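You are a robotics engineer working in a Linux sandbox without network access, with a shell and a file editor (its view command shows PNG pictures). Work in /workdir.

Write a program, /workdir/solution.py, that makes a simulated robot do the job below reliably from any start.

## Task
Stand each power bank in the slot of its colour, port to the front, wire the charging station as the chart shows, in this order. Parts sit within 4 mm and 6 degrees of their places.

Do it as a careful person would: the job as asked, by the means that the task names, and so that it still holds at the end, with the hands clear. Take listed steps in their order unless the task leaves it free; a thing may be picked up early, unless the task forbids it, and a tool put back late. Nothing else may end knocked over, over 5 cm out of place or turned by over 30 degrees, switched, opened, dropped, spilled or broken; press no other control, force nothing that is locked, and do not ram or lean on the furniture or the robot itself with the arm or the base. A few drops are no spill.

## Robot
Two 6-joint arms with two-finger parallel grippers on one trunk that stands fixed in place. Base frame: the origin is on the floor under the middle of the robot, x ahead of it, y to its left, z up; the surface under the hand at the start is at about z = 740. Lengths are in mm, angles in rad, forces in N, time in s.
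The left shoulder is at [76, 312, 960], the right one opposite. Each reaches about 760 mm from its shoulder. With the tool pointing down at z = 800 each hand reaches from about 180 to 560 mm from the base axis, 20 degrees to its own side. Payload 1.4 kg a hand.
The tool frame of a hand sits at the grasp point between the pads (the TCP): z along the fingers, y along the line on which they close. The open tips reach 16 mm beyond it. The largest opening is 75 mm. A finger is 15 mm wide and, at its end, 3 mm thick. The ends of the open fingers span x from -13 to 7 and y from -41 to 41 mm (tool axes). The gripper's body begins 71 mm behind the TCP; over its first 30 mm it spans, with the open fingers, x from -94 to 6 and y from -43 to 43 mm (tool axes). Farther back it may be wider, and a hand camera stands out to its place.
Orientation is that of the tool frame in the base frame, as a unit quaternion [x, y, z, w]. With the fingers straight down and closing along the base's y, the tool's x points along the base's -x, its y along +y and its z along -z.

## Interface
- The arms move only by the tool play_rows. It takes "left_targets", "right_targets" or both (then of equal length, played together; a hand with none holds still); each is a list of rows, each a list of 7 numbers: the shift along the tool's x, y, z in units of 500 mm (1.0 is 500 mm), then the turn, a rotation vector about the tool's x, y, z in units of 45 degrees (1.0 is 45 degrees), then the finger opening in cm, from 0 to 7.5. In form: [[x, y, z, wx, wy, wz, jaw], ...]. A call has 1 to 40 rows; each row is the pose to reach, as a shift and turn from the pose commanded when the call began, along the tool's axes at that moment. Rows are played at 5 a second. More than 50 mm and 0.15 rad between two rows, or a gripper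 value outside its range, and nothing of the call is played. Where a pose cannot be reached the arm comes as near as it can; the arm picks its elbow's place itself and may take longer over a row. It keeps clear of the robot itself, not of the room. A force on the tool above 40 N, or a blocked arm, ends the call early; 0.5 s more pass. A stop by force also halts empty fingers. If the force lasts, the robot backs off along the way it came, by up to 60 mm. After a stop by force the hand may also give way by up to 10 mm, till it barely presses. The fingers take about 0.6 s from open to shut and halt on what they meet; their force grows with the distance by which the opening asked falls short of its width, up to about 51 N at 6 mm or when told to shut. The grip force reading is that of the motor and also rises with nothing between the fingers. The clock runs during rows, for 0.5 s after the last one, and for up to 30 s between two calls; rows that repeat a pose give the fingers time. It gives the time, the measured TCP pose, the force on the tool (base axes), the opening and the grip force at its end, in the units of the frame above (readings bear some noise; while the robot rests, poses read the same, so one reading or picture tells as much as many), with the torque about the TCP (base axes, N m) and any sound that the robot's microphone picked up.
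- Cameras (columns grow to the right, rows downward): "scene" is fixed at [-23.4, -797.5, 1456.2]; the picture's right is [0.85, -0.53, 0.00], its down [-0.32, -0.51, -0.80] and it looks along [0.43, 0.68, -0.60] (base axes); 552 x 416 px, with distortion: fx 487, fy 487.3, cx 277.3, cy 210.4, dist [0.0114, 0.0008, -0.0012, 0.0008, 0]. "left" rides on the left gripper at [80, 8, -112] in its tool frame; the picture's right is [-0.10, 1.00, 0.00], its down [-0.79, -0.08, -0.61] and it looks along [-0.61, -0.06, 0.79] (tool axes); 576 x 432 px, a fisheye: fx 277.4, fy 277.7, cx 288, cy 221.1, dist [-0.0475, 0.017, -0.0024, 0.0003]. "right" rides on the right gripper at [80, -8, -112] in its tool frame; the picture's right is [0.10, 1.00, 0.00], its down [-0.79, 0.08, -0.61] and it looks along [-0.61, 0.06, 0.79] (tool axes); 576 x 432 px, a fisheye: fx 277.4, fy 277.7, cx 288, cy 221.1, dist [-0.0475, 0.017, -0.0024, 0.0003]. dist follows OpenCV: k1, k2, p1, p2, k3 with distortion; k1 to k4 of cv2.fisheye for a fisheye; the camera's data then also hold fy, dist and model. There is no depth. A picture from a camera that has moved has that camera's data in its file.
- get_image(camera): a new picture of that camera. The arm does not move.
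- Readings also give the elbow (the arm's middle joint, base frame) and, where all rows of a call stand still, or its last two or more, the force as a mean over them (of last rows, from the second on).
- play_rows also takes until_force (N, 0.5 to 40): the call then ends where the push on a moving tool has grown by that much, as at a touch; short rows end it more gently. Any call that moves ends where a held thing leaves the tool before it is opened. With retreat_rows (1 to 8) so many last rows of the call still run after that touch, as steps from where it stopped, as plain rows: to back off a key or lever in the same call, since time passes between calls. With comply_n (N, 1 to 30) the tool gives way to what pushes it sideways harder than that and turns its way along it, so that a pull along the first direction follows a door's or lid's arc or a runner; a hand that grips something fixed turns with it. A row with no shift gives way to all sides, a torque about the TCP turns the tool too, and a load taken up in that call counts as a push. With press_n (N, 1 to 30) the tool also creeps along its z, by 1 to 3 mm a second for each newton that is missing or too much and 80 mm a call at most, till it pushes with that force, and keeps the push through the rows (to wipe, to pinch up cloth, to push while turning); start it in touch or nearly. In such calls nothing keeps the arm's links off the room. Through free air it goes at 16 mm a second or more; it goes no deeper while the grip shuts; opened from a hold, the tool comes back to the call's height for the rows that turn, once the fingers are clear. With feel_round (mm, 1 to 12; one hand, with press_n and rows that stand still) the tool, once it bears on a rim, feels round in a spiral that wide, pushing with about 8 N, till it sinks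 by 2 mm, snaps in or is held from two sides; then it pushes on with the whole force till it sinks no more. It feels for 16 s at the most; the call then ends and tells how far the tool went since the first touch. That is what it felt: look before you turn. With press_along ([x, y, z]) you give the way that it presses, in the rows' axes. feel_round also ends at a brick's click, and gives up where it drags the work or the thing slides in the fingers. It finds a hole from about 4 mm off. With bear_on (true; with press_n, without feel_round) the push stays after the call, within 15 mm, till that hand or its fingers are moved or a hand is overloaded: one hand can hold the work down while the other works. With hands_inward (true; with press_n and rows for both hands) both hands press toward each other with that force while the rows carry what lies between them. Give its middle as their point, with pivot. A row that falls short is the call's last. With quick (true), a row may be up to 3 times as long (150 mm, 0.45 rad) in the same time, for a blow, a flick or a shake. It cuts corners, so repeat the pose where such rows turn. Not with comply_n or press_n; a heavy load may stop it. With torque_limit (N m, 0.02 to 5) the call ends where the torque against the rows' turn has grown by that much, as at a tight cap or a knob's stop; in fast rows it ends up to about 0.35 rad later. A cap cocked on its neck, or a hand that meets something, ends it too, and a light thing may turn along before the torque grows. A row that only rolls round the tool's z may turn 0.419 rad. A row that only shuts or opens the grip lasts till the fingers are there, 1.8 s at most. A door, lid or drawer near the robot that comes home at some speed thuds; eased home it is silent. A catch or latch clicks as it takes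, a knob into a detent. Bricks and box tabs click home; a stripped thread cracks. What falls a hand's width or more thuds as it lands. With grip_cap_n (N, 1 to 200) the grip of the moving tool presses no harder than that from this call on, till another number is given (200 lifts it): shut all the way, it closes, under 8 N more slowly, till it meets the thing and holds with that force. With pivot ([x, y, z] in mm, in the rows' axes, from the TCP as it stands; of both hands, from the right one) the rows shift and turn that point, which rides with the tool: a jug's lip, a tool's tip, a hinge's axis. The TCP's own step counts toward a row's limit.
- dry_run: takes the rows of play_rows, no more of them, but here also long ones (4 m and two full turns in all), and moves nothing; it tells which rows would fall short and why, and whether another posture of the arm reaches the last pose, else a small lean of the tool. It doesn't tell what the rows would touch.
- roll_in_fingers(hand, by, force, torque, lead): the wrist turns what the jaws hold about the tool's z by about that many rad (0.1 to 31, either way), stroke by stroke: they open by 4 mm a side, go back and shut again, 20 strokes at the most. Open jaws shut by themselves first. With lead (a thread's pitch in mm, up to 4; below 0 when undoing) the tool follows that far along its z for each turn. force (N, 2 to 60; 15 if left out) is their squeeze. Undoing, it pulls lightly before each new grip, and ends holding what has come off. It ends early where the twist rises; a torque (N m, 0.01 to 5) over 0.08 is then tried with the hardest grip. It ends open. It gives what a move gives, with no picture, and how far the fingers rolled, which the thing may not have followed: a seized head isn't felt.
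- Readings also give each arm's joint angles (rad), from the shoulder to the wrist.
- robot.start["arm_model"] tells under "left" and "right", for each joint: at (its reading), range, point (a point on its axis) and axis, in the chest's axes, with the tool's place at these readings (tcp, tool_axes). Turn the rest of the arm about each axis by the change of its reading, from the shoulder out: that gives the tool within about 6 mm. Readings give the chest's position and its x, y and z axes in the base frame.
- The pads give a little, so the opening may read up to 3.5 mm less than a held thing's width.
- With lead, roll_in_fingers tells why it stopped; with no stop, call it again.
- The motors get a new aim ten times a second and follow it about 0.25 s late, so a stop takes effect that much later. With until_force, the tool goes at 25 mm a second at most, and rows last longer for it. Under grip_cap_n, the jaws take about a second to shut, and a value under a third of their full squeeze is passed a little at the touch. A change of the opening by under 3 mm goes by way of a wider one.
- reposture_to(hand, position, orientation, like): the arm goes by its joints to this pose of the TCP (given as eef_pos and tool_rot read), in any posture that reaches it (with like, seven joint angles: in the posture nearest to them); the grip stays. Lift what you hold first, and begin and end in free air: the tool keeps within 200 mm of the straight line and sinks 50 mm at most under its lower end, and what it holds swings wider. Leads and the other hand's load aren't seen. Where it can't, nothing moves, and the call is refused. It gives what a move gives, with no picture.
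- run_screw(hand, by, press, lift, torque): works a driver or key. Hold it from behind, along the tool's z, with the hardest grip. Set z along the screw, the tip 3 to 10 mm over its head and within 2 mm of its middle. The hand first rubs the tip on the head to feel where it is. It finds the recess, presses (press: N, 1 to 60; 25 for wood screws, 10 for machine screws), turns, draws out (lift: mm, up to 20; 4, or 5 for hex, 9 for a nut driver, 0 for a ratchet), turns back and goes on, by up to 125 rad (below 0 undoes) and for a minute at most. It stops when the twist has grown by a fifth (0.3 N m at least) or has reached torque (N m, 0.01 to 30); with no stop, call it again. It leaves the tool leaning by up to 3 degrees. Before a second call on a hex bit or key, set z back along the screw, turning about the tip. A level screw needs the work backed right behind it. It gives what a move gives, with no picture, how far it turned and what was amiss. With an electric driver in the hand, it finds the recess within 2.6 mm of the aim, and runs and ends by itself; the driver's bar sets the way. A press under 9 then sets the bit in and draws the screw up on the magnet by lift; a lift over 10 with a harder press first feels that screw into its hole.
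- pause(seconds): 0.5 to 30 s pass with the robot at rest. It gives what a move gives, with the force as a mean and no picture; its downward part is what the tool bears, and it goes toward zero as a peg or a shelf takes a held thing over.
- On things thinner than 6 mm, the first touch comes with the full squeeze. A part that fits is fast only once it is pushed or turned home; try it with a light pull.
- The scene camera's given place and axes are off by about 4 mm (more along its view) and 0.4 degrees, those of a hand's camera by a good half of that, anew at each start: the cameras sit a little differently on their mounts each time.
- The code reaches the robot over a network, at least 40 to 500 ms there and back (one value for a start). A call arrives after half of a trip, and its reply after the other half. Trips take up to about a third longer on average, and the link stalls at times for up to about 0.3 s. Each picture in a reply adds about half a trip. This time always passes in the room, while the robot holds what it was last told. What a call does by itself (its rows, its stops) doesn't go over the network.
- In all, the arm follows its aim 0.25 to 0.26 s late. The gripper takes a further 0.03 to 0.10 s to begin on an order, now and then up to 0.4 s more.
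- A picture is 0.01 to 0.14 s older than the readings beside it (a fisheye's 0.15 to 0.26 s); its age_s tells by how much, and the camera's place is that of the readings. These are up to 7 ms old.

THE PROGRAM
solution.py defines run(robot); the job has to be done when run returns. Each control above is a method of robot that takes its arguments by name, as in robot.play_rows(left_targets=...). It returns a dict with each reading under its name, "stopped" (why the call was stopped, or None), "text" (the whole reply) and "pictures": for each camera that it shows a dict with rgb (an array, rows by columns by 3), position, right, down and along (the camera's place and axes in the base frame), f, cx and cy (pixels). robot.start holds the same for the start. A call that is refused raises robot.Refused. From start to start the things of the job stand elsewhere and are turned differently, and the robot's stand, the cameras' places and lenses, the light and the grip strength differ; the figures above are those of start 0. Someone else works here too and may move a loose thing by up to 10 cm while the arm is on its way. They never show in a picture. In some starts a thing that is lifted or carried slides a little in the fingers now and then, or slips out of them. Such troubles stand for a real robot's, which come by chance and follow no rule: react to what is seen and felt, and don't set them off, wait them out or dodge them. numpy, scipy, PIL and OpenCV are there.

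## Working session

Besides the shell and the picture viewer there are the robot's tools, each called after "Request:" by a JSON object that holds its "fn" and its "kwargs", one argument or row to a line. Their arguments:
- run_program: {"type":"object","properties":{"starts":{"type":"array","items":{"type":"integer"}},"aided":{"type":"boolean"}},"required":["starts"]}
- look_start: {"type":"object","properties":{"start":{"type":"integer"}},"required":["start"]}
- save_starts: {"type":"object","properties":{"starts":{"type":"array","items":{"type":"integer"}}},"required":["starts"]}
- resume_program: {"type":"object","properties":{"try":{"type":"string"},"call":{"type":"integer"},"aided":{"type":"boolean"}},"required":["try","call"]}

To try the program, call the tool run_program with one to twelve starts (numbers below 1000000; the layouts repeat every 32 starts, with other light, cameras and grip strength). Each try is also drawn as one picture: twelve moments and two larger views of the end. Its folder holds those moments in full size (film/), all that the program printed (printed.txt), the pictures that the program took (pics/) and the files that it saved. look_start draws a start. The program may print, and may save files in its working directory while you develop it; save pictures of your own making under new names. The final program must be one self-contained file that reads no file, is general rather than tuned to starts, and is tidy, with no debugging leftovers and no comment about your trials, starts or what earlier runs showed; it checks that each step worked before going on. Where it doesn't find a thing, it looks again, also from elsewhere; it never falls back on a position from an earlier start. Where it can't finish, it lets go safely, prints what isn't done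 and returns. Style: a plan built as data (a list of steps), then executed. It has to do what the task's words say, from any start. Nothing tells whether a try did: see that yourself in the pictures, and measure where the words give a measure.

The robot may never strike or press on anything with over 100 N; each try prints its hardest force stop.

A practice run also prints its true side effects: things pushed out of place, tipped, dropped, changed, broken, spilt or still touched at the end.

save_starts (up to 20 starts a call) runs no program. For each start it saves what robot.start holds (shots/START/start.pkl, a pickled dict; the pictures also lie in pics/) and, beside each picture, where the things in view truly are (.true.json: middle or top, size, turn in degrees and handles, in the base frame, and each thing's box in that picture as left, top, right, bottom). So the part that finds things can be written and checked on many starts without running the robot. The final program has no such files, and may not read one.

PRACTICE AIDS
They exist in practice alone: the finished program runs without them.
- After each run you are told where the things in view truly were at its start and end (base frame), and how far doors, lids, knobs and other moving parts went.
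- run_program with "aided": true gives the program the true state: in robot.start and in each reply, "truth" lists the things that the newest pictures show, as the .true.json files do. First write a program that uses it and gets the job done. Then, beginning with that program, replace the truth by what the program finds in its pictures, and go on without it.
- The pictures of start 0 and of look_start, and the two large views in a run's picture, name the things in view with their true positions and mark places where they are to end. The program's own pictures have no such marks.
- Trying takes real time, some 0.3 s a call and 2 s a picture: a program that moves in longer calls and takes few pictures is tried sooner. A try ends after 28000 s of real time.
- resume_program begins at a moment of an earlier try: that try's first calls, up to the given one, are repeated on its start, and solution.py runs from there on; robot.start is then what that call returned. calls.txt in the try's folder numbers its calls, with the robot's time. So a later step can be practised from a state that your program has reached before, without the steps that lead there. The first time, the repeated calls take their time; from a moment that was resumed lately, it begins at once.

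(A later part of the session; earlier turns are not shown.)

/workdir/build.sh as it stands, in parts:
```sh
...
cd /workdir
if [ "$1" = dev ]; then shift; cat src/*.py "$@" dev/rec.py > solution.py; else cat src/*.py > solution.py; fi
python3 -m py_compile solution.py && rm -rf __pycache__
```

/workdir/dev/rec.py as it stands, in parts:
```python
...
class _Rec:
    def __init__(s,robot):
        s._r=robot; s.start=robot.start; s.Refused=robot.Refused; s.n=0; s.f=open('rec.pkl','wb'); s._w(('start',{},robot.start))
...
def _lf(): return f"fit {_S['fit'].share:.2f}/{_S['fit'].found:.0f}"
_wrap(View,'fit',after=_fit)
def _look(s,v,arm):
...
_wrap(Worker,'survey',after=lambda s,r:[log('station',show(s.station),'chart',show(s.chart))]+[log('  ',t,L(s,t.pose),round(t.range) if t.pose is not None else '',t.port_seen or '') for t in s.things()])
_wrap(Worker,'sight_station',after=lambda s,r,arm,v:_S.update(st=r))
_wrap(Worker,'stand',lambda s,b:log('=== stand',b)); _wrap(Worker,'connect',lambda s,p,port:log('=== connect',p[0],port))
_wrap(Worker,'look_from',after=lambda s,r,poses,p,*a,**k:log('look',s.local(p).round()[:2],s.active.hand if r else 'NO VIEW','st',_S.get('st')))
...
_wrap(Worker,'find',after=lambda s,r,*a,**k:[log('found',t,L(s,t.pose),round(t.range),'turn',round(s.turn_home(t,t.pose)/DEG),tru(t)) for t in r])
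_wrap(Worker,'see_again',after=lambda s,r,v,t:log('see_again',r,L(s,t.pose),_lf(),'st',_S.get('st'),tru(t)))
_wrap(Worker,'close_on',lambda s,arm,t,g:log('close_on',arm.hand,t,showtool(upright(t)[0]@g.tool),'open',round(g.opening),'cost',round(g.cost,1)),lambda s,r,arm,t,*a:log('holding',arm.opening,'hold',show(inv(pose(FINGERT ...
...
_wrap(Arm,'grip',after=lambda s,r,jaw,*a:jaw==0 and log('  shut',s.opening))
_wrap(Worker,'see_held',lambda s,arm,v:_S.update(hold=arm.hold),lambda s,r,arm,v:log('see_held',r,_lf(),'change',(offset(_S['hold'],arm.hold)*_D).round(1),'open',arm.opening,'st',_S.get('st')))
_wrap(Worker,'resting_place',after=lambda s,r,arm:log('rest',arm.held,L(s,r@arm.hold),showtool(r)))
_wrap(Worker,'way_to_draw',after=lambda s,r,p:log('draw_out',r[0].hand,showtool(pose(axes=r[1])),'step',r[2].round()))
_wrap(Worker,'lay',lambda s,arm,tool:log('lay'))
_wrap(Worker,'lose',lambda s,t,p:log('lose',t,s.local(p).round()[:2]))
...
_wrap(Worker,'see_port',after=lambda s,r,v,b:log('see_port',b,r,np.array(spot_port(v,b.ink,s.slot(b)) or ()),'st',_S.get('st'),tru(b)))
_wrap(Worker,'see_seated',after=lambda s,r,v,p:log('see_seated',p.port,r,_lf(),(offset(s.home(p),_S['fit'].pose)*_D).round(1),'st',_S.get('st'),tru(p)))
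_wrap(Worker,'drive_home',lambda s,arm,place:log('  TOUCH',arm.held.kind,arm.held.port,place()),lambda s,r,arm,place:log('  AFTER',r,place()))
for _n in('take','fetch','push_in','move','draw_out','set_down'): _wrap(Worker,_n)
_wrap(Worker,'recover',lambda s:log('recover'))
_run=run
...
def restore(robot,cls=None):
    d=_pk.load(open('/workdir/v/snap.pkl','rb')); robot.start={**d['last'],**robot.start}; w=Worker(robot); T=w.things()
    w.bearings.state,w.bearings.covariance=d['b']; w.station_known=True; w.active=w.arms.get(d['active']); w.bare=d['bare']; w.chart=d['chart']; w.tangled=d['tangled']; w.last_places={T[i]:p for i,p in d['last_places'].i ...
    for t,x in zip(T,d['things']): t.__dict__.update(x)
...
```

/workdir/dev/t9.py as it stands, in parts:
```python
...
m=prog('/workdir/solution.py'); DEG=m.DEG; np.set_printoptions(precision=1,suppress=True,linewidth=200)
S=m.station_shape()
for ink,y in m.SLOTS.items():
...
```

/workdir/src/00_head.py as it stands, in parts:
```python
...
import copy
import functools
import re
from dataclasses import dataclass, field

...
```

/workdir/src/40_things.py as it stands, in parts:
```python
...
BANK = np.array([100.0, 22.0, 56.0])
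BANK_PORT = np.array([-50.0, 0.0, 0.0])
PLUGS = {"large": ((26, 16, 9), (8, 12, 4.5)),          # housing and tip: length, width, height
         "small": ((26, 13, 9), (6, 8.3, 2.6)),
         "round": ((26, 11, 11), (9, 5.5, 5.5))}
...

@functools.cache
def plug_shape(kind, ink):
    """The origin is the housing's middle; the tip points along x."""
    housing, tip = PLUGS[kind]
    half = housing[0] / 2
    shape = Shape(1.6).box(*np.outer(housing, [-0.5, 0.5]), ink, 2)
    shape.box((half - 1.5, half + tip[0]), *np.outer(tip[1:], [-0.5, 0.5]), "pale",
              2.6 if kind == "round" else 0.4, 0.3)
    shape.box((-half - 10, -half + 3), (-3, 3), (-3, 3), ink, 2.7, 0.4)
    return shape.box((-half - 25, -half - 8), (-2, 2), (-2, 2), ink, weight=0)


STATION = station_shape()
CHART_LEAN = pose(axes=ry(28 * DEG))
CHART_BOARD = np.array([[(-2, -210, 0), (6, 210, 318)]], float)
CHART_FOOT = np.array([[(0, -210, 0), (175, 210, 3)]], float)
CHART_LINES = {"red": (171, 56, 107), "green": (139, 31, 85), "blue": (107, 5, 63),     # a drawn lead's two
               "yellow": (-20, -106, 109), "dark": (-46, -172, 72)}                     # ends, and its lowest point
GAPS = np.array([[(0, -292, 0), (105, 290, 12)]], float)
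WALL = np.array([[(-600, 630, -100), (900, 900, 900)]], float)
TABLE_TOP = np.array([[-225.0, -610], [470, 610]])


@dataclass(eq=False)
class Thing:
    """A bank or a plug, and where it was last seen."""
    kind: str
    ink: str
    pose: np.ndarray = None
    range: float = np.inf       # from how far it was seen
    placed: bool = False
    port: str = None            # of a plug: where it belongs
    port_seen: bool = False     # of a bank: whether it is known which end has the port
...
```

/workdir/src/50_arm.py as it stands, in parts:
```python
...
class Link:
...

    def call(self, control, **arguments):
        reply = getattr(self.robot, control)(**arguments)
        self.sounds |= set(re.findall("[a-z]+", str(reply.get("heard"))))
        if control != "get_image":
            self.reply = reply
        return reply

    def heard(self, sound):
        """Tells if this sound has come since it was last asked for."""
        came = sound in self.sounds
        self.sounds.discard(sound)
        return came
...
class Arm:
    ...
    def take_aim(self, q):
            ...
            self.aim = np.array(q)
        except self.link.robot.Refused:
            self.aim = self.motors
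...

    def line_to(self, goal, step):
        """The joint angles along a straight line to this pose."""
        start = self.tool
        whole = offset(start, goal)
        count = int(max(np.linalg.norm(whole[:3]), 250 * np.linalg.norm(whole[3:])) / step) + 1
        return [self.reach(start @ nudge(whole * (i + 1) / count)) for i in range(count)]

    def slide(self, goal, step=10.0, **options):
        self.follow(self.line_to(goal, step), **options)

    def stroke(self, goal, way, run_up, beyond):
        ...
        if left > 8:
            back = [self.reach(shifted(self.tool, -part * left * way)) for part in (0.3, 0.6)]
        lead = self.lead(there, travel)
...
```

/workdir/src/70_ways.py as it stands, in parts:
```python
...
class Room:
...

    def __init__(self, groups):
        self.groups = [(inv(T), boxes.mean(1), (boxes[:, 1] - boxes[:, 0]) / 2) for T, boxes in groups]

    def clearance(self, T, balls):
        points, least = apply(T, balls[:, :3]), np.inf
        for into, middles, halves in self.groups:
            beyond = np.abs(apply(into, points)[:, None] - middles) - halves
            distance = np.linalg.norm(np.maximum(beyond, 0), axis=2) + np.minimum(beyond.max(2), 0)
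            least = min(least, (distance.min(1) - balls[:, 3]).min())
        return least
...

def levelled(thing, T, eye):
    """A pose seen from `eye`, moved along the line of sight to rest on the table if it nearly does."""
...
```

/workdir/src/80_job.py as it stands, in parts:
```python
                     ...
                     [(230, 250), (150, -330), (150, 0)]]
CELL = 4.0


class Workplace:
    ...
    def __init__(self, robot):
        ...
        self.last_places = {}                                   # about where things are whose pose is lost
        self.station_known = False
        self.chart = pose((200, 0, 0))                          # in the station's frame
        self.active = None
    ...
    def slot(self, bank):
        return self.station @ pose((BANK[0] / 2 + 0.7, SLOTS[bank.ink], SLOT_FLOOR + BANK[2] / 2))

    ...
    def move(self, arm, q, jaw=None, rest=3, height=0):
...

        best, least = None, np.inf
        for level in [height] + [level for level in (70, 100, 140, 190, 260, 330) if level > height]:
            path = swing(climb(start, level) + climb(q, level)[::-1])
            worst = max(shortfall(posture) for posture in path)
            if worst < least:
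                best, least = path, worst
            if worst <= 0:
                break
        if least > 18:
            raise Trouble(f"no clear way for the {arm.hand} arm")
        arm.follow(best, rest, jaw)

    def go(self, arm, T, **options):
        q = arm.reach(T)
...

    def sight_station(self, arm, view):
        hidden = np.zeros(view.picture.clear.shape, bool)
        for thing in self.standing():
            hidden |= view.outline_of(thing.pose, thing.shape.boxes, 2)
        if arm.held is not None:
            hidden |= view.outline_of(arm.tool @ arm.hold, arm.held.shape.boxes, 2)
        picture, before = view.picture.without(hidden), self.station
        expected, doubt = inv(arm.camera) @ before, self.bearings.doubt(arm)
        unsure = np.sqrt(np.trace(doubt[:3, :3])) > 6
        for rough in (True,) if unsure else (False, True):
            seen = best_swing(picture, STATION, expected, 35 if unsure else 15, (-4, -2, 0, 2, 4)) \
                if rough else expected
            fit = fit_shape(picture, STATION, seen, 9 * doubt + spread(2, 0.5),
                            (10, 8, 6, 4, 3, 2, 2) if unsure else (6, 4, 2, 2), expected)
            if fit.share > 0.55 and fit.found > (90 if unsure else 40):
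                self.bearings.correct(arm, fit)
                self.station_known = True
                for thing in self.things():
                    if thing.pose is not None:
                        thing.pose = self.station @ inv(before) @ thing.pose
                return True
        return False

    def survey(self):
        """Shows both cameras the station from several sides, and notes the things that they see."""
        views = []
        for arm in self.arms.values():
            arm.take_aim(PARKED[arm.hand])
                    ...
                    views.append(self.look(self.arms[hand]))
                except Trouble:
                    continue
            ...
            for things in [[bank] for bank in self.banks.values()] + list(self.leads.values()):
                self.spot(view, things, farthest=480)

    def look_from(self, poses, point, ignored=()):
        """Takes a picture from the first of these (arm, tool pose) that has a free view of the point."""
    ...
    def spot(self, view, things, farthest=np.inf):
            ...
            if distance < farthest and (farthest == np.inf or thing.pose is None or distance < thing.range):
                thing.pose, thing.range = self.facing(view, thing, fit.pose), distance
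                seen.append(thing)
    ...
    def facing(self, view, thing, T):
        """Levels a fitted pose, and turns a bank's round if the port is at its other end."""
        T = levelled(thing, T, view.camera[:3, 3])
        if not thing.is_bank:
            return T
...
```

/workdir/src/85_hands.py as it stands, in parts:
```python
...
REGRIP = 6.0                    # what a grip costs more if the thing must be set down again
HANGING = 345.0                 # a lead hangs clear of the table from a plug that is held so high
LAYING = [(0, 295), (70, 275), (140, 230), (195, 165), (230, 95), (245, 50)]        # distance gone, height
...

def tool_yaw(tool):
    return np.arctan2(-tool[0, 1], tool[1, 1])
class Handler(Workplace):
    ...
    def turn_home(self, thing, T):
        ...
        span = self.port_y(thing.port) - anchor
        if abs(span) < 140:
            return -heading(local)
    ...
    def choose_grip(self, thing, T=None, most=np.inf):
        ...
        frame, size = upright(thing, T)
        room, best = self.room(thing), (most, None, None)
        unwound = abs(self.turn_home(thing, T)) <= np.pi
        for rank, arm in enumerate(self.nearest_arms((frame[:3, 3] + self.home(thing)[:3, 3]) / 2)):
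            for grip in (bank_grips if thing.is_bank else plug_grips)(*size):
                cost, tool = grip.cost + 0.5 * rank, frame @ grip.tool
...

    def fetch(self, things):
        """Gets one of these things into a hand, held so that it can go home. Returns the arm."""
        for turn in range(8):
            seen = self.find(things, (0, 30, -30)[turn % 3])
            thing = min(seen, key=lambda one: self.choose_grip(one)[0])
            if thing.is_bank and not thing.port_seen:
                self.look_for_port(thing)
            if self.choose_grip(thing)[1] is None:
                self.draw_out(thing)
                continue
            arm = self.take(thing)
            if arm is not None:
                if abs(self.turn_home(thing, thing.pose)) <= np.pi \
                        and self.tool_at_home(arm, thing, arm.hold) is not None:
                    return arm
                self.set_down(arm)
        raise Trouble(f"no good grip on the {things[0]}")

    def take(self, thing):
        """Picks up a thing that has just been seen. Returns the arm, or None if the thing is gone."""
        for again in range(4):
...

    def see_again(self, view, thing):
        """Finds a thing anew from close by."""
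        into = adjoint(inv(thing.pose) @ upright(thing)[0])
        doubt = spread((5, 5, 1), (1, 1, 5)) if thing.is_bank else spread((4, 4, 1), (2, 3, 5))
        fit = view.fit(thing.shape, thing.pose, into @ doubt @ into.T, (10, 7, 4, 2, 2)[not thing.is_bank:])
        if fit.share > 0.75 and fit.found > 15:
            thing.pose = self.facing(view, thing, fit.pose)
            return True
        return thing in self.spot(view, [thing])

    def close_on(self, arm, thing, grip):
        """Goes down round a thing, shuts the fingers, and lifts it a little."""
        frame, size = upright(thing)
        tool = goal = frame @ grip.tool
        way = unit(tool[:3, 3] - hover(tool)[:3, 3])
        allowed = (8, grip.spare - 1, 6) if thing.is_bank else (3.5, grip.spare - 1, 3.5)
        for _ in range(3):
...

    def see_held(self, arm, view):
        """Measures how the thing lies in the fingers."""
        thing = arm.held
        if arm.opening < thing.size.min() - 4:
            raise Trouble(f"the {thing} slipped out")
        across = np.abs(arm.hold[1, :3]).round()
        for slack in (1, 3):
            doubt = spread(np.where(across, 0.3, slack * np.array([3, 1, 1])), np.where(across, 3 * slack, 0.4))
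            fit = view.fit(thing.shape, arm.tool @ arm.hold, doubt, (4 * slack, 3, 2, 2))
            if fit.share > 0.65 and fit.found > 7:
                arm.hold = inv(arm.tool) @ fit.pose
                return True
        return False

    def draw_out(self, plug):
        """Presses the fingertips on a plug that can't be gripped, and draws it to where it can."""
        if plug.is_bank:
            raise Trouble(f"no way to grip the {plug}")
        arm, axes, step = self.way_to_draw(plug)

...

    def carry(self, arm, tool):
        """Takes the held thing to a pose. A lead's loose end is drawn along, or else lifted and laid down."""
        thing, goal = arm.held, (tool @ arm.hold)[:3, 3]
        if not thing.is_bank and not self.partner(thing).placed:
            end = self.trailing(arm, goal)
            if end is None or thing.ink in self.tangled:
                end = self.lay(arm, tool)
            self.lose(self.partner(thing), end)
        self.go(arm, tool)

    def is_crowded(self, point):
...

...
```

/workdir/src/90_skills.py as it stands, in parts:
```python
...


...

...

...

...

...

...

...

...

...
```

View /workdir/v/a.png

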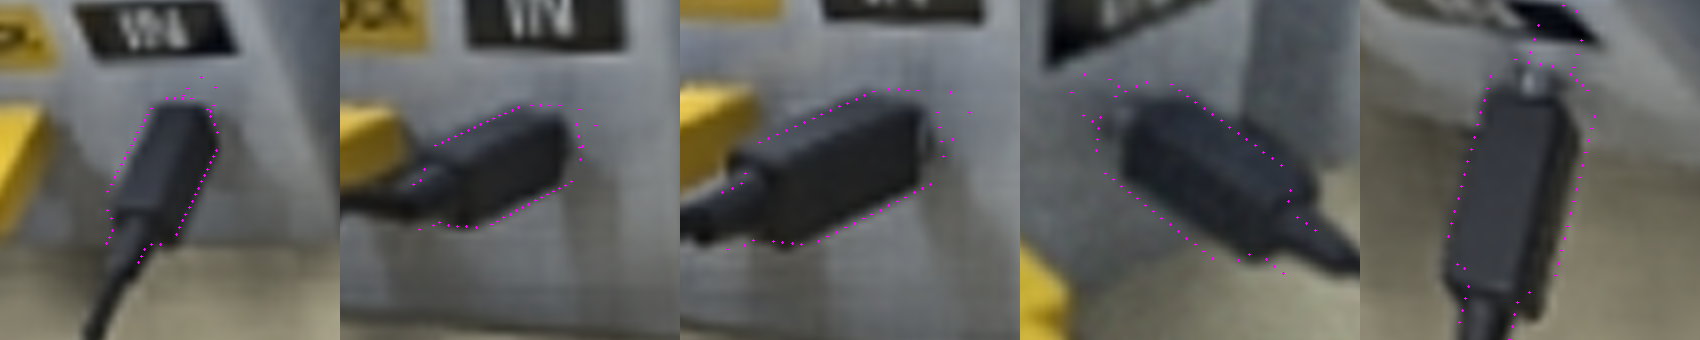

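```bash
cd /workdir && cp -r src v/src017 && python3 - <<'E'
import sys; sys.path.insert(0,'dev')
from ed import *
# ---- shapes
s=open('src/30_shape.py').read().replace('_edge(','edge(').replace('def edge(self, a, b, first, second, rounding, ink, weight, box, pitch=None):\n','def edge(self, a, b, first, second, rounding, ink, weight=1.0, box=0, pitch=None):\n        a, b = np.array([a, b], float)\n')
s=s.replace('''                self.edge(centre - E[i] * half, centre + E[i] * half, first, second,
                           rounding''','''                self.edge(centre - E[i] * half, centre + E[i] * half, first, second,
                          rounding''').replace('''                       min(self.pitch, np.linalg''','''                      min(self.pitch, np.linalg''')
open('src/30_shape.py','w').write(s)
func('40','station_shape','''
@functools.cache
def station_shape(*banks):
    """The station, with banks (ink, y) in their slots.

    The origin is on the table under the hub's middle port; x points into the hub.
    """
    shape = Shape(6).box((0, 85), (-100, 100), (0, 65), "pale", 5, 0.3)
    for ink, y in HUB_PORTS.values():
        mouth = (6.8, 6.8) if ink == "dark" else (14, 6.2)
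        shape.mark((0, y, 51.5), 30, 13.3, ink, pitch=3)
        shape.mark((0, y, PORT_HEIGHT), *mouth, "dark", ink == "dark", pitch=2)
    y = OTHER_PORTS["dock"]
    shape.box((0, 85), (y - 45, y + 45), (0, 65), "pale", 5, 0.3)
    shape.mark((0, y, 51.5), 30, 13.2, "yellow", pitch=3)
    shape.mark((0, y, PORT_HEIGHT), 10.3, 4.2, "dark", pitch=2)
    shape.box((25, 62), (y - 38, y + 38), (65, 82), "pale", weight=0)
    y = OTHER_PORTS["supply"]
    shape.box((0, 105), (y - 30, y + 30), (0, 65), "dark", 5, 0.5, 5)
    shape.box((105, 168), (y - 16, y + 18), (0, 12), "dark", weight=0)
    shape.box((-11.2, 106), (125.5, 274.5), (0, SLOT_FLOOR), "dark", 0, 0.3)
    shape.box((101.3, 106), (125.5, 274.5), (0, 34), "dark", weight=0)
    for ink, y in SLOTS.items():
        for side in (-1, 1):
            shape.box((-0.8, 101.3), (y + side * 12.6, y + side * 15.9), (SLOT_FLOOR, 28.8), ink, 0, 0.4)
        shape.box((-7, -0.8), (y - 15.9, y + 15.9), (SLOT_FLOOR, 15), ink, 0, 0.7, 3)
    fixed = len(shape.boxes)
    for ink, y in banks:
        shape.box(*np.outer(BANK, [-0.5, 0.5]) + np.c_[IN_SLOT + (0, y, 0)], ink, 3, 0.3)
    shape.samples = shape.samples[(shape.samples[:, 15] < fixed) | (shape.samples[:, 2] > 38)]
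    return shape
''')
sub('40','BANK_PORT = np.array([-50.0, 0.0, 0.0])\n','BANK_PORT = np.array([-50.0, 0.0, 0.0])\nIN_SLOT = np.array([50.7, 0.0, SLOT_FLOOR + 28])        # the middle of a bank that is pushed back\n')
sub('40','''STATION = station_shape()''','''@functools.cache
def plug_ends(kind, ink, held):
    """The edges of a plug that show in the fingers (shoulders and front) or in a port (shoulders and flanks)."""
    housing = np.array(PLUGS[kind][0])
    x, y, z = housing / 2 - 2
    shape = Shape(0.8 if held else 2).box(*np.outer(housing, [-0.5, 0.5]), ink, weight=0)
    for side, up in grid([-1, 1], [-1, 1]):
        shape.edge((-x, side * 3.4, up * z), (-x, side * (y + 0.7), up * z), (-1, 0, 0), (0, 0, up), 2, ink,
                   pitch=(y - 2.7) / 4)
        if held:
            shape.edge((x, 0, up * z), (x, side * 3, up * z), (1, 0, 0), (0, 0, up), 2, ink)
        else:
            shape.edge((-x, side * y, up * z), (-3, side * y, up * z), (0, side, 0), (0, 0, up), 2, ink)
    return shape


STATION = station_shape()''')
# ---- arm
func('50','call','''
    def call(self, control, **arguments):
        try:
            reply = getattr(self.robot, control)(**arguments)
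        except self.robot.Refused as refusal:
            raise Trouble(f"{control} was refused: {refusal}") from refusal
        self.sounds |= set(re.findall("[a-z]+", str(reply.get("heard"))))
        if control != "get_image":
            self.reply = reply
        return reply
''')
sub('50','except self.link.robot.Refused:','except Trouble:')
func('50','line_to','''
    def line_to(self, goal, step):
        """The joint angles along a straight line to this pose, as far as it is within reach."""
        start = self.tool
        whole = offset(start, goal)
        count = int(max(np.linalg.norm(whole[:3]), 250 * np.linalg.norm(whole[3:])) / step) + 1
        path = [self.joints_for(start @ nudge(whole * (i + 1) / count)) for i in range(count)]
        return [q for q in path if q is not None] or [self.joints]
''')
sub('50','back = [self.reach(shifted(self.tool, -part * left * way)) for part in (0.3, 0.6)]','back = self.line_to(shifted(self.tool, -0.6 * left * way), 0.4 * left)')
# ---- job
sub('80','''self.station @ pose((BANK[0] / 2 + 0.7, SLOTS[bank.ink], SLOT_FLOOR + BANK[2] / 2))''','''self.station @ pose(IN_SLOT + (0, SLOTS[bank.ink], 0))''')
sub('80','''        best, least = None, np.inf
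        for level in [height] + [level for level in (70, 100, 140, 190, 260, 330) if level > height]:
            path = swing(climb(start, level) + climb(q, level)[::-1])
            worst = max(shortfall(posture) for posture in path)
            if worst < least:
                best, least = path, worst
            if worst <= 0:
                break
        if least > 18:
            raise Trouble(f"no clear way for the {arm.hand} arm")
        arm.follow(best, rest, jaw)
''','''        tethered = arm.held is not None and not arm.held.is_bank and self.partner(arm.held).placed
        ways = []
        for level in [height] + [level for level in LEVELS[:3 if tethered else None] if level > height]:
            path = swing(climb(start, level) + climb(q, level)[::-1])
            worst = max(shortfall(posture) for posture in path)
            if worst < 20:
                ways.append((max(worst, 0) + level / 30, path))
            if worst <= 0:
                break
        if not ways:
            raise Trouble(f"no clear way for the {arm.hand} arm")
        arm.follow(min(ways, key=lambda way: way[0])[1], rest, jaw)
''')
sub('80','CELL = 4.0\n','LEVELS = [70, 100, 140, 190, 260, 330]      # heights at which the fingertips may travel\nCELL = 4.0\n')
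func('80','sight_station','''
    def sight_station(self, arm, view):
        """Fits the station and the banks in its slots to a view, and corrects the bearings by it."""
        banks = [bank for bank in self.banks.values() if bank.placed]
        shape = station_shape(*[(bank.ink, round(self.local(bank.pose[:3, 3])[1], 1)) for bank in banks])
        hidden = np.zeros(view.picture.clear.shape, bool)
        for thing in self.standing(*banks):
            hidden |= view.outline_of(thing.pose, thing.shape.boxes, 2)
        if arm.held is not None:
            hidden |= view.outline_of(arm.tool @ arm.hold, arm.held.shape.boxes, 2)
        picture, before = view.picture.without(hidden), self.station
        expected, doubt = inv(arm.camera) @ before, self.bearings.doubt(arm)
        unsure = np.sqrt(np.trace(doubt[:3, :3])) > 9
        for rough in (True,) if unsure else (False, True):
            seen = best_swing(picture, shape, expected, 35 if unsure else 15, (-4, -2, 0, 2, 4)) \\
                if rough else expected
            fit = fit_shape(picture, shape, seen, 9 * doubt + spread(2, 0.5),
                            (10, 8, 6, 4, 3, 2, 2) if unsure else (6, 4, 2, 2), expected)
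            if fit.share > 0.55 and fit.found > (90 if unsure else 40):
                self.bearings.correct(arm, fit)
                self.station_known = True
                for thing in self.things():
                    if thing.pose is not None:
                        thing.pose = self.station @ inv(before) @ thing.pose
                return True
        return False
''')
sub('80','''thing.pose, thing.range = self.facing(view, thing, fit.pose), distance''','''thing.pose = self.facing(view, thing, levelled(thing, fit.pose, view.camera[:3, 3]))
                thing.range = distance''')
sub('80','''        """Levels a fitted pose, and turns a bank's round if the port is at its other end."""
        T = levelled(thing, T, view.camera[:3, 3])
''','''        """Turns a bank's fitted pose round if the port is at its other end."""
''')
func('70','levelled','''
def levelled(thing, T, eye=None):
    """A pose made level if it nearly is; and moved along the line of sight from `eye` to rest on the table."""
    frame, size = upright(thing, T)
    above, place = frame[2, 3] - TABLE - size[2] / 2, frame[:3, 3]
    if frame[2, 2] < np.cos((9 if above < 4 else 5) * DEG):
        return T
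    if eye is not None and above < 4:
        place = place - (place - eye) * above / (place - eye)[2]
    return pose(place, rz(heading(frame))) @ inv(frame) @ T
''')
# ---- hands
func('85','tool_at_home','''
    def tool_at_home(self, arm, thing, hold, leeway=0.0):
        """The tool's pose with the thing at home (a plug: either way up), if the hand can be there."""
        home = self.home(thing)
        for T in (home, home @ pose(axes=rx(np.pi)))[:1 if thing.is_bank else 2]:
            tool = T @ inv(hold)
            start = lifted(tool, 45) if thing.is_bank else shifted(tool, -45 * T[:3, 0])
            lean = np.arctan2(tool[:3, 2] @ home[:3, 0], -tool[2, 2]) / DEG
            along = apply(inv(home) @ tool, FINGERTIP)[0]
            fits = -20 < lean < 45 if thing.is_bank else \\
                abs(lean - 33) < 9 + 3 * leeway and -13 < along < 4 + leeway + min(lean - 33, 4) / 2
            if fits and abs(tool[2, 1]) < 0.1 \\
                    and all(arm.joints_for(one, (2 - leeway) * DEG) is not None for one in (tool, start)):
                return tool
        return None
''')
sub('85','''        room, best = self.room(thing), (most, None, None)
''','''        room, best = self.room(thing), (most, None, None)
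        if not thing.is_bank and self.partner(thing).pose is not None:
            room.add(self.partner(thing).pose, self.partner(thing).shape.boxes[:1] + [[3], [-3]])
''')
func('70','__init__','''
    def __init__(self, groups):
        self.groups = []
        for T, boxes in groups:
            self.add(T, boxes)

    def add(self, T, boxes):
        self.groups.append((inv(T), boxes.mean(1), (boxes[:, 1] - boxes[:, 0]) / 2))
''')
func('85','fetch','''
    def fetch(self, things):
        """Gets one of these things, by choice the first, into a hand, so that it can go home. Returns the arm."""
        for turn in range(8):
            seen = self.find(things, (0, 30, -30)[turn % 3])
            thing = min(seen, key=lambda one: (self.choose_grip(one)[0] + 8 * (one.port != things[0].port),
                                               one.pose[0, 3]))
            if thing.is_bank and not thing.port_seen:
                self.look_for_port(thing)
            if self.choose_grip(thing)[1] is None:
                self.rake(thing, HOOKS[turn % 3:] + HOOKS[:turn % 3])
                continue
            arm = self.take(thing)
            if arm is not None:
                if abs(self.turn_home(thing, thing.pose)) <= np.pi \\
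                        and self.tool_at_home(arm, thing, arm.hold, 0.5) is not None:
                    return arm
                self.set_down(arm)
        raise Trouble(f"no good grip on the {things[0]}")
''')
func('85','see_again','''
    def see_again(self, view, thing):
        """Finds a thing anew from close by, as this hand's camera has it."""
        into, fits = adjoint(inv(thing.pose) @ upright(thing)[0]), []
        expected = inv(view.camera) @ thing.pose
        for height in (1, 4)[view.station is None:]:
            doubt = into @ spread((4, 4, height), (1, 1, 5) if thing.is_bank else (3, 1 + height, 5)) @ into.T
            for seen in (expected, best_swing(view.picture, thing.shape, expected, 25)):
                fits.append(fit_shape(view.picture, thing.shape, seen, doubt,
                                      (10, 7, 4, 2, 2)[not thing.is_bank:], expected))
        fit = max(fits, key=lambda one: min(one.share, 0.88))
        if fit.share > 0.62 and fit.found > 15:
            thing.pose = self.facing(view, thing, levelled(thing, view.camera @ fit.pose))
            return True
        return thing in self.spot(view, [thing])
''')
func('85','see_held','''
    def see_held(self, arm, view):
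        """Measures how the thing lies in the fingers."""
        thing, picture = arm.held, view.picture
        if arm.opening < thing.size.min() - 4:
            raise Trouble(f"the {thing} slipped out")
        if not thing.is_bank:
            picture = copy.copy(picture)
            picture.clear = np.ones_like(picture.clear)
        shape = thing.shape if thing.is_bank else plug_ends(thing.kind, thing.ink, True)
        across = np.abs(arm.hold[1, :3]).round()
        for slack in (1, 3, 6):
            doubt = spread(np.where(across, 0.25, slack * np.array([3, 1, 1])), np.where(across, 4 * slack, 0.3))
            fit = fit_shape(picture, shape, inv(arm.mount) @ arm.hold, doubt, (5 * slack, 3 * slack, 4, 3, 2, 2))
            if fit.share > (0.55 if thing.is_bank else 0.7) and fit.found > 10:
                arm.hold = arm.mount @ fit.pose
                return True
        return False
''')
func('85','draw_out','''
    def rake(self, plug, hooks):
        """Hooks the shut fingers behind the cable of a plug that can't be gripped, and draws it into the open."""
        if plug.is_bank:
            raise Trouble(f"no way to grip the {plug}")
        arm, axes, hook, step = self.way_to_rake(plug, hooks)
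        self.go(arm, hover(behind_cable(plug, axes, hook, step)), jaw=0)
        self.see_again(self.look(arm), plug)
        tool = behind_cable(plug, axes, hook, step)
        self.lose(plug, plug.pose[:3, 3] + 0.6 * step)
        arm.stroke(tool, unit(tool[:3, 3] - hover(tool)[:3, 3]), 30, 2)
        arm.rub(shifted(tool, step), 2)
        arm.slide(hover(shifted(tool, step - 10 * unit(step))), free=False, rest=0)
''')
func('85','way_to_draw','''
    def way_to_rake(self, plug, hooks):
        """The arm, the tool's axes, the place along the cable and the step for raking a plug's lead."""
        place, room, balls = plug.pose[:3, 3], self.room(), hand_balls(0)
        wanted = (OPEN_LINE - self.local(place)[0]) * self.station[:3, 0]
        length = np.clip(np.linalg.norm(wanted), 60, 70 if self.partner(plug).placed else 140)
        ways = [rz(heading(plug.pose) + (side + turn) * DEG)[:, 0] for side, turn in grid([-90, 90], [0, -20, 20, -40, 40])]
        ways.sort(key=lambda way: -way @ unit(wanted) + 0.3 * abs(way @ plug.pose[:3, 0]))
        stances = sorted(grid([20, 35, 45, 0, -20], [0, -25, 25, -50, 50], [0, -45, 45, -80, 80]),
                         key=lambda stance: abs(stance[0] - 20) + abs(stance[1]) + abs(stance[2]))
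        for way, part, hook in itertools.product(ways[:5], (1, 0.6), hooks):
            step = part * length * way
            for arm, (lean, yaw, spin) in itertools.product(self.nearest_arms(place), stances):
                axes = tool_axes(bearing(arm, place) + yaw * DEG, lean * DEG) @ rz(spin * DEG)
                tool = behind_cable(plug, axes, hook, step)
                poses = [shifted(tool, gone * step) for gone in np.linspace(0, 1, 6)]
                poses += [hover(poses[0]), hover(poses[-1])]
                if way @ axes[:, 2] < 0.1 and all(arm.joints_for(T, 3 * DEG) is not None for T in poses) \\
                        and all(room.clearance(T, balls) > 6 for T in poses):
                    return arm, axes, hook, step
        raise Trouble(f"no way to get at the {plug}")
''')
sub('85','''def tool_yaw(tool):''','''def behind_cable(plug, axes, hook, step):
    """The tool's pose with the shut fingers on the table, so that this step takes them into a plug's cable."""
    frame, size = upright(plug)
    bottom = apply(frame, (0, 0, -size[2] / 2)) - hook * rz(heading(frame))[:, 0]
    across = abs(unit(step) @ rz(heading(frame))[:, 1])
    return fingers_on(bottom - 16 / across * unit(step), axes, 0)


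def tool_yaw(tool):''')
sub('85','HANGING = 345.0','HOOKS = [65, 45, 28]            # how far behind a plug its cable may be hooked\nOPEN_LINE = -110.0              # at this x, before the station, a hand has the most room\nHANGING = 345.0')
sub('00','import functools\n','import functools\nimport itertools\n')
func('85','carry','''
    def carry(self, arm, tool):
        """Takes the held plug to a pose. The lead's loose end is drawn along, or else lifted and laid down."""
        plug, other, goal = arm.held, self.partner(arm.held), (tool @ arm.hold)[:3, 3]
        if not other.placed:
            side = 1 if self.port_y(other.port) - self.port_y(plug.port) > SLACK_SPAN else -1
            end = self.trailing(arm, goal)
            if end is None or plug.ink in self.tangled or side * (self.local(end)[1] - self.port_y(plug.port)) < 60:
                end = self.lay(arm, tool, side)
            self.lose(other, end)
        self.go(arm, tool)
''')
sub('85','if abs(span) < 140:','if abs(span) < SLACK_SPAN:')
sub('85','HANGING = 345.0','SLACK_SPAN = 140.0              # between ports as near as this a lead has the slack for a loop\nHANGING = 345.0')
sub('85','def lay(self, arm, tool):','def lay(self, arm, tool, side):')
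sub('85','''        side = 1 if plug.ink in self.banks and plug.kind == "large" else -1
''','')
sub('85','"""Lifts a lead till it hangs, and lays it out toward this pose. Returns where its loose end lands."""','"""Lifts a lead till it hangs, and lays it out from one side to this pose. Returns where its end lands."""')
# ---- skills
func('90','connect','''
    def connect(self, plugs):
        """Pushes one of these plugs home in its port."""
        arm = self.fetch(plugs)
        self.push_in(arm)
        self.leave_plug(arm)

    def leave_plug(self, arm):
        plug = arm.held
        arm.held.placed = True
        try:
            self.release(arm, shifted(lifted(arm.tool, 32), -16 * self.station[:3, 0]))
        finally:
            plug.pose = self.home(plug)

    def tip_place(self, arm):
        """Where the tip of the held plug is, from the mouth of its port: in, across and up."""
        plug = arm.held
        tip = apply(arm.tool @ arm.hold, [plug.size[0] / 2 + PLUGS[plug.kind][1][0], 0, 0])
        return apply(inv(self.mouth(plug.port)), tip)
''')
func('90','push_in','''
    def push_in(self, arm):
        """Feels for the port with light touches, and pushes the held plug home."""
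        plug = arm.held
        tip = PLUGS[plug.kind][1][0]

        def tool_at(depth, across=0.0, up=0.0, dip=0):
            tool, mouth = self.tool_at_home(arm, plug, arm.hold, 1.5), self.mouth(plug.port)
            if tool is None:
                raise Trouble(f"the {plug} has slid in the fingers")
            return mouth @ pose((depth, across, up), ry(dip * DEG)) @ pose((-tip, 0, 0)) @ inv(mouth) @ tool

        room, balls = self.room(), self.balls(arm)
        starts = [(depth, 0, 10, dip) for dip in (22, 12, 0) for depth in (-90, -75, -60)]
        start = next((one for one in starts if arm.joints_for(tool_at(*one), DEG) is not None
                      and room.clearance(tool_at(*one), balls) > 8), (-45, 0, 10, 0))
        chance = (1 + ((AIMS / [0.8, 1.2]) ** 2).sum(1) / 4) ** -3.0
        nearness = np.exp(-0.5 * ((AIMS[:, None] - AIMS) ** 2).sum(2) / 0.9 ** 2)
        self.carry(arm, tool_at(*start))
        for _ in range(3):
            self.see_held(arm, self.look(arm))
            arm.slide(tool_at(-22), 9, rest=3)
            self.look(arm)
            drift = np.zeros(2)
            self.link.heard("snap")
            for touches in range(6):
                aim, axes = AIMS[(nearness @ chance).argmax()], self.mouth(plug.port)[:3, :3]
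                arm.stroke(tool_at(0, *(aim - drift)), axes[:, 0], 18, 5)
                depth = self.tip_place(arm)[0]
                if depth < -7:
                    break
                if not touches:         # the face tells how far off the plug is along the camera's line of sight
                    arm.hold = inv(arm.tool) @ shifted(arm.tool @ arm.hold, axes @ [-1, 0, 0.35] * (depth + 0.4))
                touch = self.tip_place(arm)[1:] + TOUCH_SAG
                if self.drive_home(arm):
                    return
                drift += 0.3 * (touch - aim)
                chance *= 1 - 0.85 * np.exp(-(((AIMS - touch) / PLUG_PLAY[plug.kind]) ** 2).sum(1) ** 2)
            arm.slide(tool_at(-20), 5, rest=0, free=False)
            arm.slide(tool_at(*start), rest=3)
        raise Trouble(f"the {plug} doesn't find its port")
''')
func('90','drive_home','''
    def drive_home(self, arm):
        """Shoves a plug that has met something, and harder if it has entered. Tells if it snapped home."""
        mouth = self.mouth(arm.held.port)
        for force in (20, 26, 32):
            if self.link.heard("snap"):
                return True
            if force > 20 and self.tip_place(arm)[0] < 1.5:
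                return False
            arm.shove(force * mouth[:3, 0], mouth[:3, 3])
        return self.link.heard("snap")
''')
func('90','see_seated','''
    def see_gap(self, view, plug):
        """How far a plug stands out of its port; None if that doesn't show, and infinity if it is gone."""
        seat, shape = self.home(plug), plug_ends(plug.kind, plug.ink, False)
        pixels = view.pixels(apply(seat, grid([-12, -10, -8], [-2, 0, 2], [0])))
        if not view.picture.shows(pixels).all():
            return None
        if view.picture.nearest(view.masks[plug.ink], pixels).mean() < 0.3:
            return np.inf
        fit = max((view.fit(shape, seat @ pose((-gap, 0, 0)), spread((3, 1, 0.4), (3, 1, 2)), (4, 3, 2, 2))
                   for gap in (0, 4, 8)), key=lambda one: min(one.share, 0.8))
        return -offset(seat, fit.pose)[0] if fit.share > 0.65 else None

    def press_home(self, plug):
        """Takes hold of a plug that has crept out of its port, and pushes it back in."""
        grip = plug_grips(*plug.size)[0]
        for arm in self.nearest_arms(plug.pose[:3, 3]):
            if all(arm.joints_for(T, DEG) is not None for T in (plug.pose @ grip.tool, hover(plug.pose @ grip.tool))):
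                self.go(arm, hover(plug.pose @ grip.tool), jaw=grip.opening)
                self.look(arm)
                tool = plug.pose @ grip.tool
                arm.stroke(tool, unit(tool[:3, 3] - hover(tool)[:3, 3]), 30, 0)
                arm.grip(0, 1)
                arm.held, arm.hold = plug, inv(arm.tool) @ plug.pose
                self.link.heard("snap")
                self.drive_home(arm)
                self.leave_plug(arm)
                return
''')
func('90','check_plugs','''
    def check_plugs(self):
        """Looks at each plug that was pushed home, and sees to those that aren't. Tells if all were."""
        plugs = [thing for thing in self.standing() if not thing.is_bank]
        view, sound = None, True
        for plug in sorted(plugs, key=lambda one: -self.port_y(one.port)):
            y, gap = self.port_y(plug.port), None
            if view is not None and abs(self.local(view.camera[:3, 3])[1] - y) < 70:
                gap = self.see_gap(view, plug)
            for aside, yaw in ((-35, 0), (0, 30), (0, -30)):
                if gap is None or gap > LARGEST_GAP:
                    view = self.look_at(apply(self.station, (-26, y + aside, PORT_HEIGHT)), 200, yaw, plugs, True)
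                    gap = gap if view is None else self.see_gap(view, plug)
            if gap == np.inf:
                plug.placed = False
                self.lose(plug, apply(self.home(plug), (-60, 0, 0)))
            elif gap is None or gap > LARGEST_GAP:
                plug.pose = self.home(plug) @ pose((-(gap or 0), 0, 0))
                self.press_home(plug)
            sound &= gap is not None and gap <= LARGEST_GAP
        return sound
''')
sub('90','''# in the port: across, up
''','''# in the port: across, up
AIMS = grid(np.arange(-4, 4.1, 0.25), np.arange(-5, 5.1, 0.25))                     # round the mouth: across, up
TOUCH_SAG = np.array([0.0, 1.0])        # a plug that presses on a face reads so much too low
LARGEST_GAP = 1.7
''')
sub('90','''            if arm.held is not None:
                self.lose(thing''','''            if arm.held is not None:
                thing.placed = False
                self.lose(thing''')
open('src/99_plan.py','w').write('''# ---------------------------------------------------------------- the job

@dataclass
class Survey:
    """Find the station, the chart and the loose things."""

    def is_done(self, worker):
        return worker.surveyed

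    def do(self, worker):
        worker.survey()


@dataclass
class Stand:
    """Stand the bank of this colour in its slot."""
    ink: str

    def is_done(self, worker):
        return worker.banks[self.ink].placed

    def do(self, worker):
        worker.stand(worker.banks[self.ink])


@dataclass
class Wire:
    """Push both plugs of the lead of this colour home. Its ends are (kind of plug, port)."""
    ink: str
    ends: list

    def is_done(self, worker):
        return all(plug.placed for plug in worker.leads[self.ink])

    def do(self, worker):
        lead = worker.leads[self.ink]
        free = [(kind, port) for kind, port in self.ends if not any(p.placed and p.port == port for p in lead)]
        loose = [plug for plug in lead if not plug.placed]
        for plug in loose:
            plug.port = next(port for kind, port in free if kind == plug.kind)
        worker.connect(sorted(loose, key=lambda plug: plug.port != free[0][1]))


@dataclass
class Inspect:
    """See that all plugs are still fully home; push back or wire again those that aren't."""
    wiring: list

    def is_done(self, worker):
        return worker.inspected

    def do(self, worker):
        worker.inspected = worker.check_plugs()
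        if not all([carry_out(worker, step) for step in self.wiring]) or not worker.inspected:
            raise Trouble("not all plugs were home")


# A lead's first end is that for the farther port, so that the other trails to the side of its own.
WIRING = [Wire("red", [("large", "hub 1"), ("small", "red bank")]),
          Wire("green", [("small", "green bank"), ("large", "hub 2")]),
          Wire("blue", [("large", "hub 3"), ("small", "blue bank")]),
          Wire("yellow", [("large", "hub DOCK"), ("small", "dock")]),
          Wire("dark", [("round", "hub IN"), ("round", "supply")])]
PLAN = [Survey(), Stand("blue"), Stand("red"), Stand("green"), *WIRING, Inspect(WIRING)]
TRIES = 6


def carry_out(worker, step):
    """Works at a step till it is done, or has gone wrong too often. Tells if it is done."""
    troubles = 0
    while not step.is_done(worker) and troubles < TRIES:
        try:
            step.do(worker)
        except Trouble as trouble:
            print(f"Trouble: {trouble}.")
            troubles += 1
            worker.recover()
    return step.is_done(worker)


def run(robot):
    worker = Worker(robot)
    for step in PLAN:
        if not carry_out(worker, step):
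            break
    worker.park()
    for thing in worker.things():
        if not thing.placed:
            print(f"Not done: the {thing} is not in its place.")
    if not worker.inspected:
        print("Not done: the plugs weren't all seen to be fully home.")
''')
sub('80','''        self.station_known = False
''','''        self.station_known = self.surveyed = False
''')
sub('80','''                self.spot(view, things, farthest=480)
''','''                self.spot(view, things, farthest=480)
        self.surveyed = True
''')
sub('80','''    def go(self, arm, T, **options):''','''    def park(self):
        for arm in self.arms.values():
            try:
                self.move(arm, PARKED[arm.hand])
            except Trouble:
                arm.take_aim(PARKED[arm.hand])

    def go(self, arm, T, **options):''')
sub('90','''    # ---- banks
''','''    inspected = False

    # ---- banks
''')
sub('90','        arm.held.placed = True\n','        plug.placed = True\n')
# ---- recorder
s=open('dev/rec.py').read()
s=s.replace("lambda s,p,port:log('=== connect',p[0],port)","lambda s,p:log('=== connect',p[0],p[0].port)")
s=s.replace("_wrap(Worker,'way_to_draw',after=lambda s,r,p:log('draw_out',r[0].hand,showtool(pose(axes=r[1])),'step',r[2].round()))","_wrap(Worker,'way_to_rake',after=lambda s,r,p,h:log('rake',p,r[0].hand,showtool(pose(axes=r[1])),'hook',r[2],'step',r[3].round()))")
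s=s.replace("lambda s,arm,tool:log('lay')","lambda s,arm,tool,side:log('lay',side)")
s=s.replace("""_wrap(Worker,'see_seated',after=lambda s,r,v,p:log('see_seated',p.port,r,_lf(),(offset(s.home(p),_S['fit'].pose)*_D).round(1),'st',_S.get('st'),tru(p)))""","""_wrap(Worker,'see_gap',after=lambda s,r,v,p:log('see_gap',p.port,r and round(r,1),'st',_S.get('st')))""")
s=s.replace("""lambda s,arm,place:log('  TOUCH',arm.held.kind,arm.held.port,place()),lambda s,r,arm,place:log('  AFTER',r,place()))""","""lambda s,arm:log('  TOUCH',arm.held.kind,arm.held.port,_S.get('raw'),s.tip_place(arm)[2].round(1)),lambda s,r,arm:log('  AFTER',r,s.tip_place(arm)))""")
s=s.replace("_wrap(View,'fit',after=_fit)","""_fs=fit_shape
def fit_shape(*a,**k):
    r=_fs(*a,**k); _S['fit']=r; return r
_wrap(Worker,'__init__',after=lambda s,r,*a:_S.update(w=s))
_wrap(Arm,'stroke',after=lambda s,r,*a:s.held and not s.held.is_bank and _S.update(raw=_S['w'].tip_place(s).round(1)))""")
s=s.replace("'draw_out','set_down')","'rake','set_down')").replace("_wrap(Worker,'recover'","_wrap(Worker,'press_home',lambda s,p:log('press_home',p))\n_wrap(Worker,'recover'")
s=s.replace("w.station_known=True;","w.station_known=w.surveyed=True;")
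open('dev/rec.py','w').write(s)
E
./build.sh dev && cat > dev/reach5.py <<'E'
from reach4 import *
OTHER={'red':'red bank','green':'hub 2','blue':'blue bank','yellow':'dock','black':'hub IN'}
for s,w,n,p,Ps,both in cases(range(32)):
    o=w.partner(p); o.port=OTHER[n]
    if n=='black': p.pose,o.pose=both
    else: p.pose,o.pose=both[::-1] if p.kind=='small' else both
    c=[w.choose_grip(x)[0] for x in(p,o)]
    if c[0]>8 and not(n=='black' and c[1]<8):
        t=time.time(); x=min((p,o),key=lambda x:x.pose[0,3]); r=''
        if min(c)==np.inf:
            try: a,ax,h,st=w.way_to_rake(x,m.HOOKS); r=(a.hand,h,st.round(),'lean',round(np.arccos(-ax[2,2])/DEG),'roll',round(np.arcsin(ax[2,1])/DEG),round(time.time()-t,1))
            except m.Trouble as e: r=('NO WAY',round(time.time()-t,1))
        print(s,n,np.round(c),w.local(x.pose[:3,3])[:2],round(m.heading(m.inv(w.station)@x.pose)/DEG),'d',round(m.apart(p.pose,o.pose)),*r)
E
python3 dev/reach5.py
```

```text
2 yellow [12.  1.] [ -59. -233.] 112 d 40
3 blue [ 8. 10.] [163. 301.] -120 d 40
4 blue [inf inf] [129. 274.] -106 d 40 left 65 [-134.   42.    0.] lean 35 roll 0 0.0
4 black [inf inf] [ 183. -283.] 65 d 40 right 65 [-75.  38.   0.] lean 35 roll 34 0.3
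5 blue [inf inf] [ 26. 195.] -129 d 40 NO WAY 3.6
6 blue [14. inf] [148. 216.] -87 d 40
7 blue [inf inf] [229. 281.] -84 d 40 left 65 [-139.  -17.    0.] lean 45 roll 0 0.0
10 blue [inf inf] [250. 276.] -86 d 39 left 65 [-139.  -12.    0.] lean 45 roll 0 0.0
12 yellow [inf  6.] [ -47. -310.] 126 d 41
13 blue [inf inf] [195. 325.] -80 d 40 left 65 [-138.  -24.    0.] lean 45 roll 0 0.0
13 black [inf inf] [ 219. -322.] 103 d 40 right 65 [-136.  -31.    0.] lean 45 roll -30 0.0
14 yellow [inf  2.] [ -52. -269.] 114 d 40
16 blue [inf inf] [156. 294.] -86 d 40 left 65 [-140.   -7.    0.] lean 45 roll 0 0.0
16 yellow [inf  3.] [ -41. -241.] 95 d 40
16 black [inf inf] [ 227. -301.] 87 d 40 right 65 [-140.   10.    0.] lean 45 roll 0 0.0
18 yellow [11.  2.] [ -59. -298.] 115 d 40
18 black [inf inf] [ 189. -312.] 94 d 39 right 65 [-139.  -14.    0.] lean 45 roll 0 0.0
19 yellow [inf inf] [ -15. -276.] 77 d 41 right 65 [-91.  24.   0.] lean 20 roll 0 0.0
19 black [inf inf] [ 228. -355.] 82 d 41 right 65 [-138.   24.    0.] lean 45 roll 0 0.0
20 black [inf inf] [ 199. -326.] 116 d 40 right 65 [-127.  -60.    0.] lean 45 roll 0 0.0
21 blue [11. inf] [192. 276.] -89 d 40
23 black [inf inf] [ 218. -271.] 81 d 39 NO WAY 1.5
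25 blue [11.  3.] [134. 271.] -62 d 40
25 black [inf  8.] [ 140. -381.] 124 d 41
27 green [inf  0.] [  -6. -237.] 102 d 159
28 blue [inf inf] [238. 218.] -117 d 40 left 28 [-125.   64.    0.] lean 35 roll -34 0.1
29 green [9. 0.] [ -37. -393.] -10 d 158
29 black [inf inf] [ 182. -380.] 82 d 40 right 65 [-139.   17.    0.] lean 45 roll 0 0.0
30 blue [inf inf] [213. 304.] -90 d 40 left 65 [-140.    2.    0.] lean 45 roll -30 0.0
```

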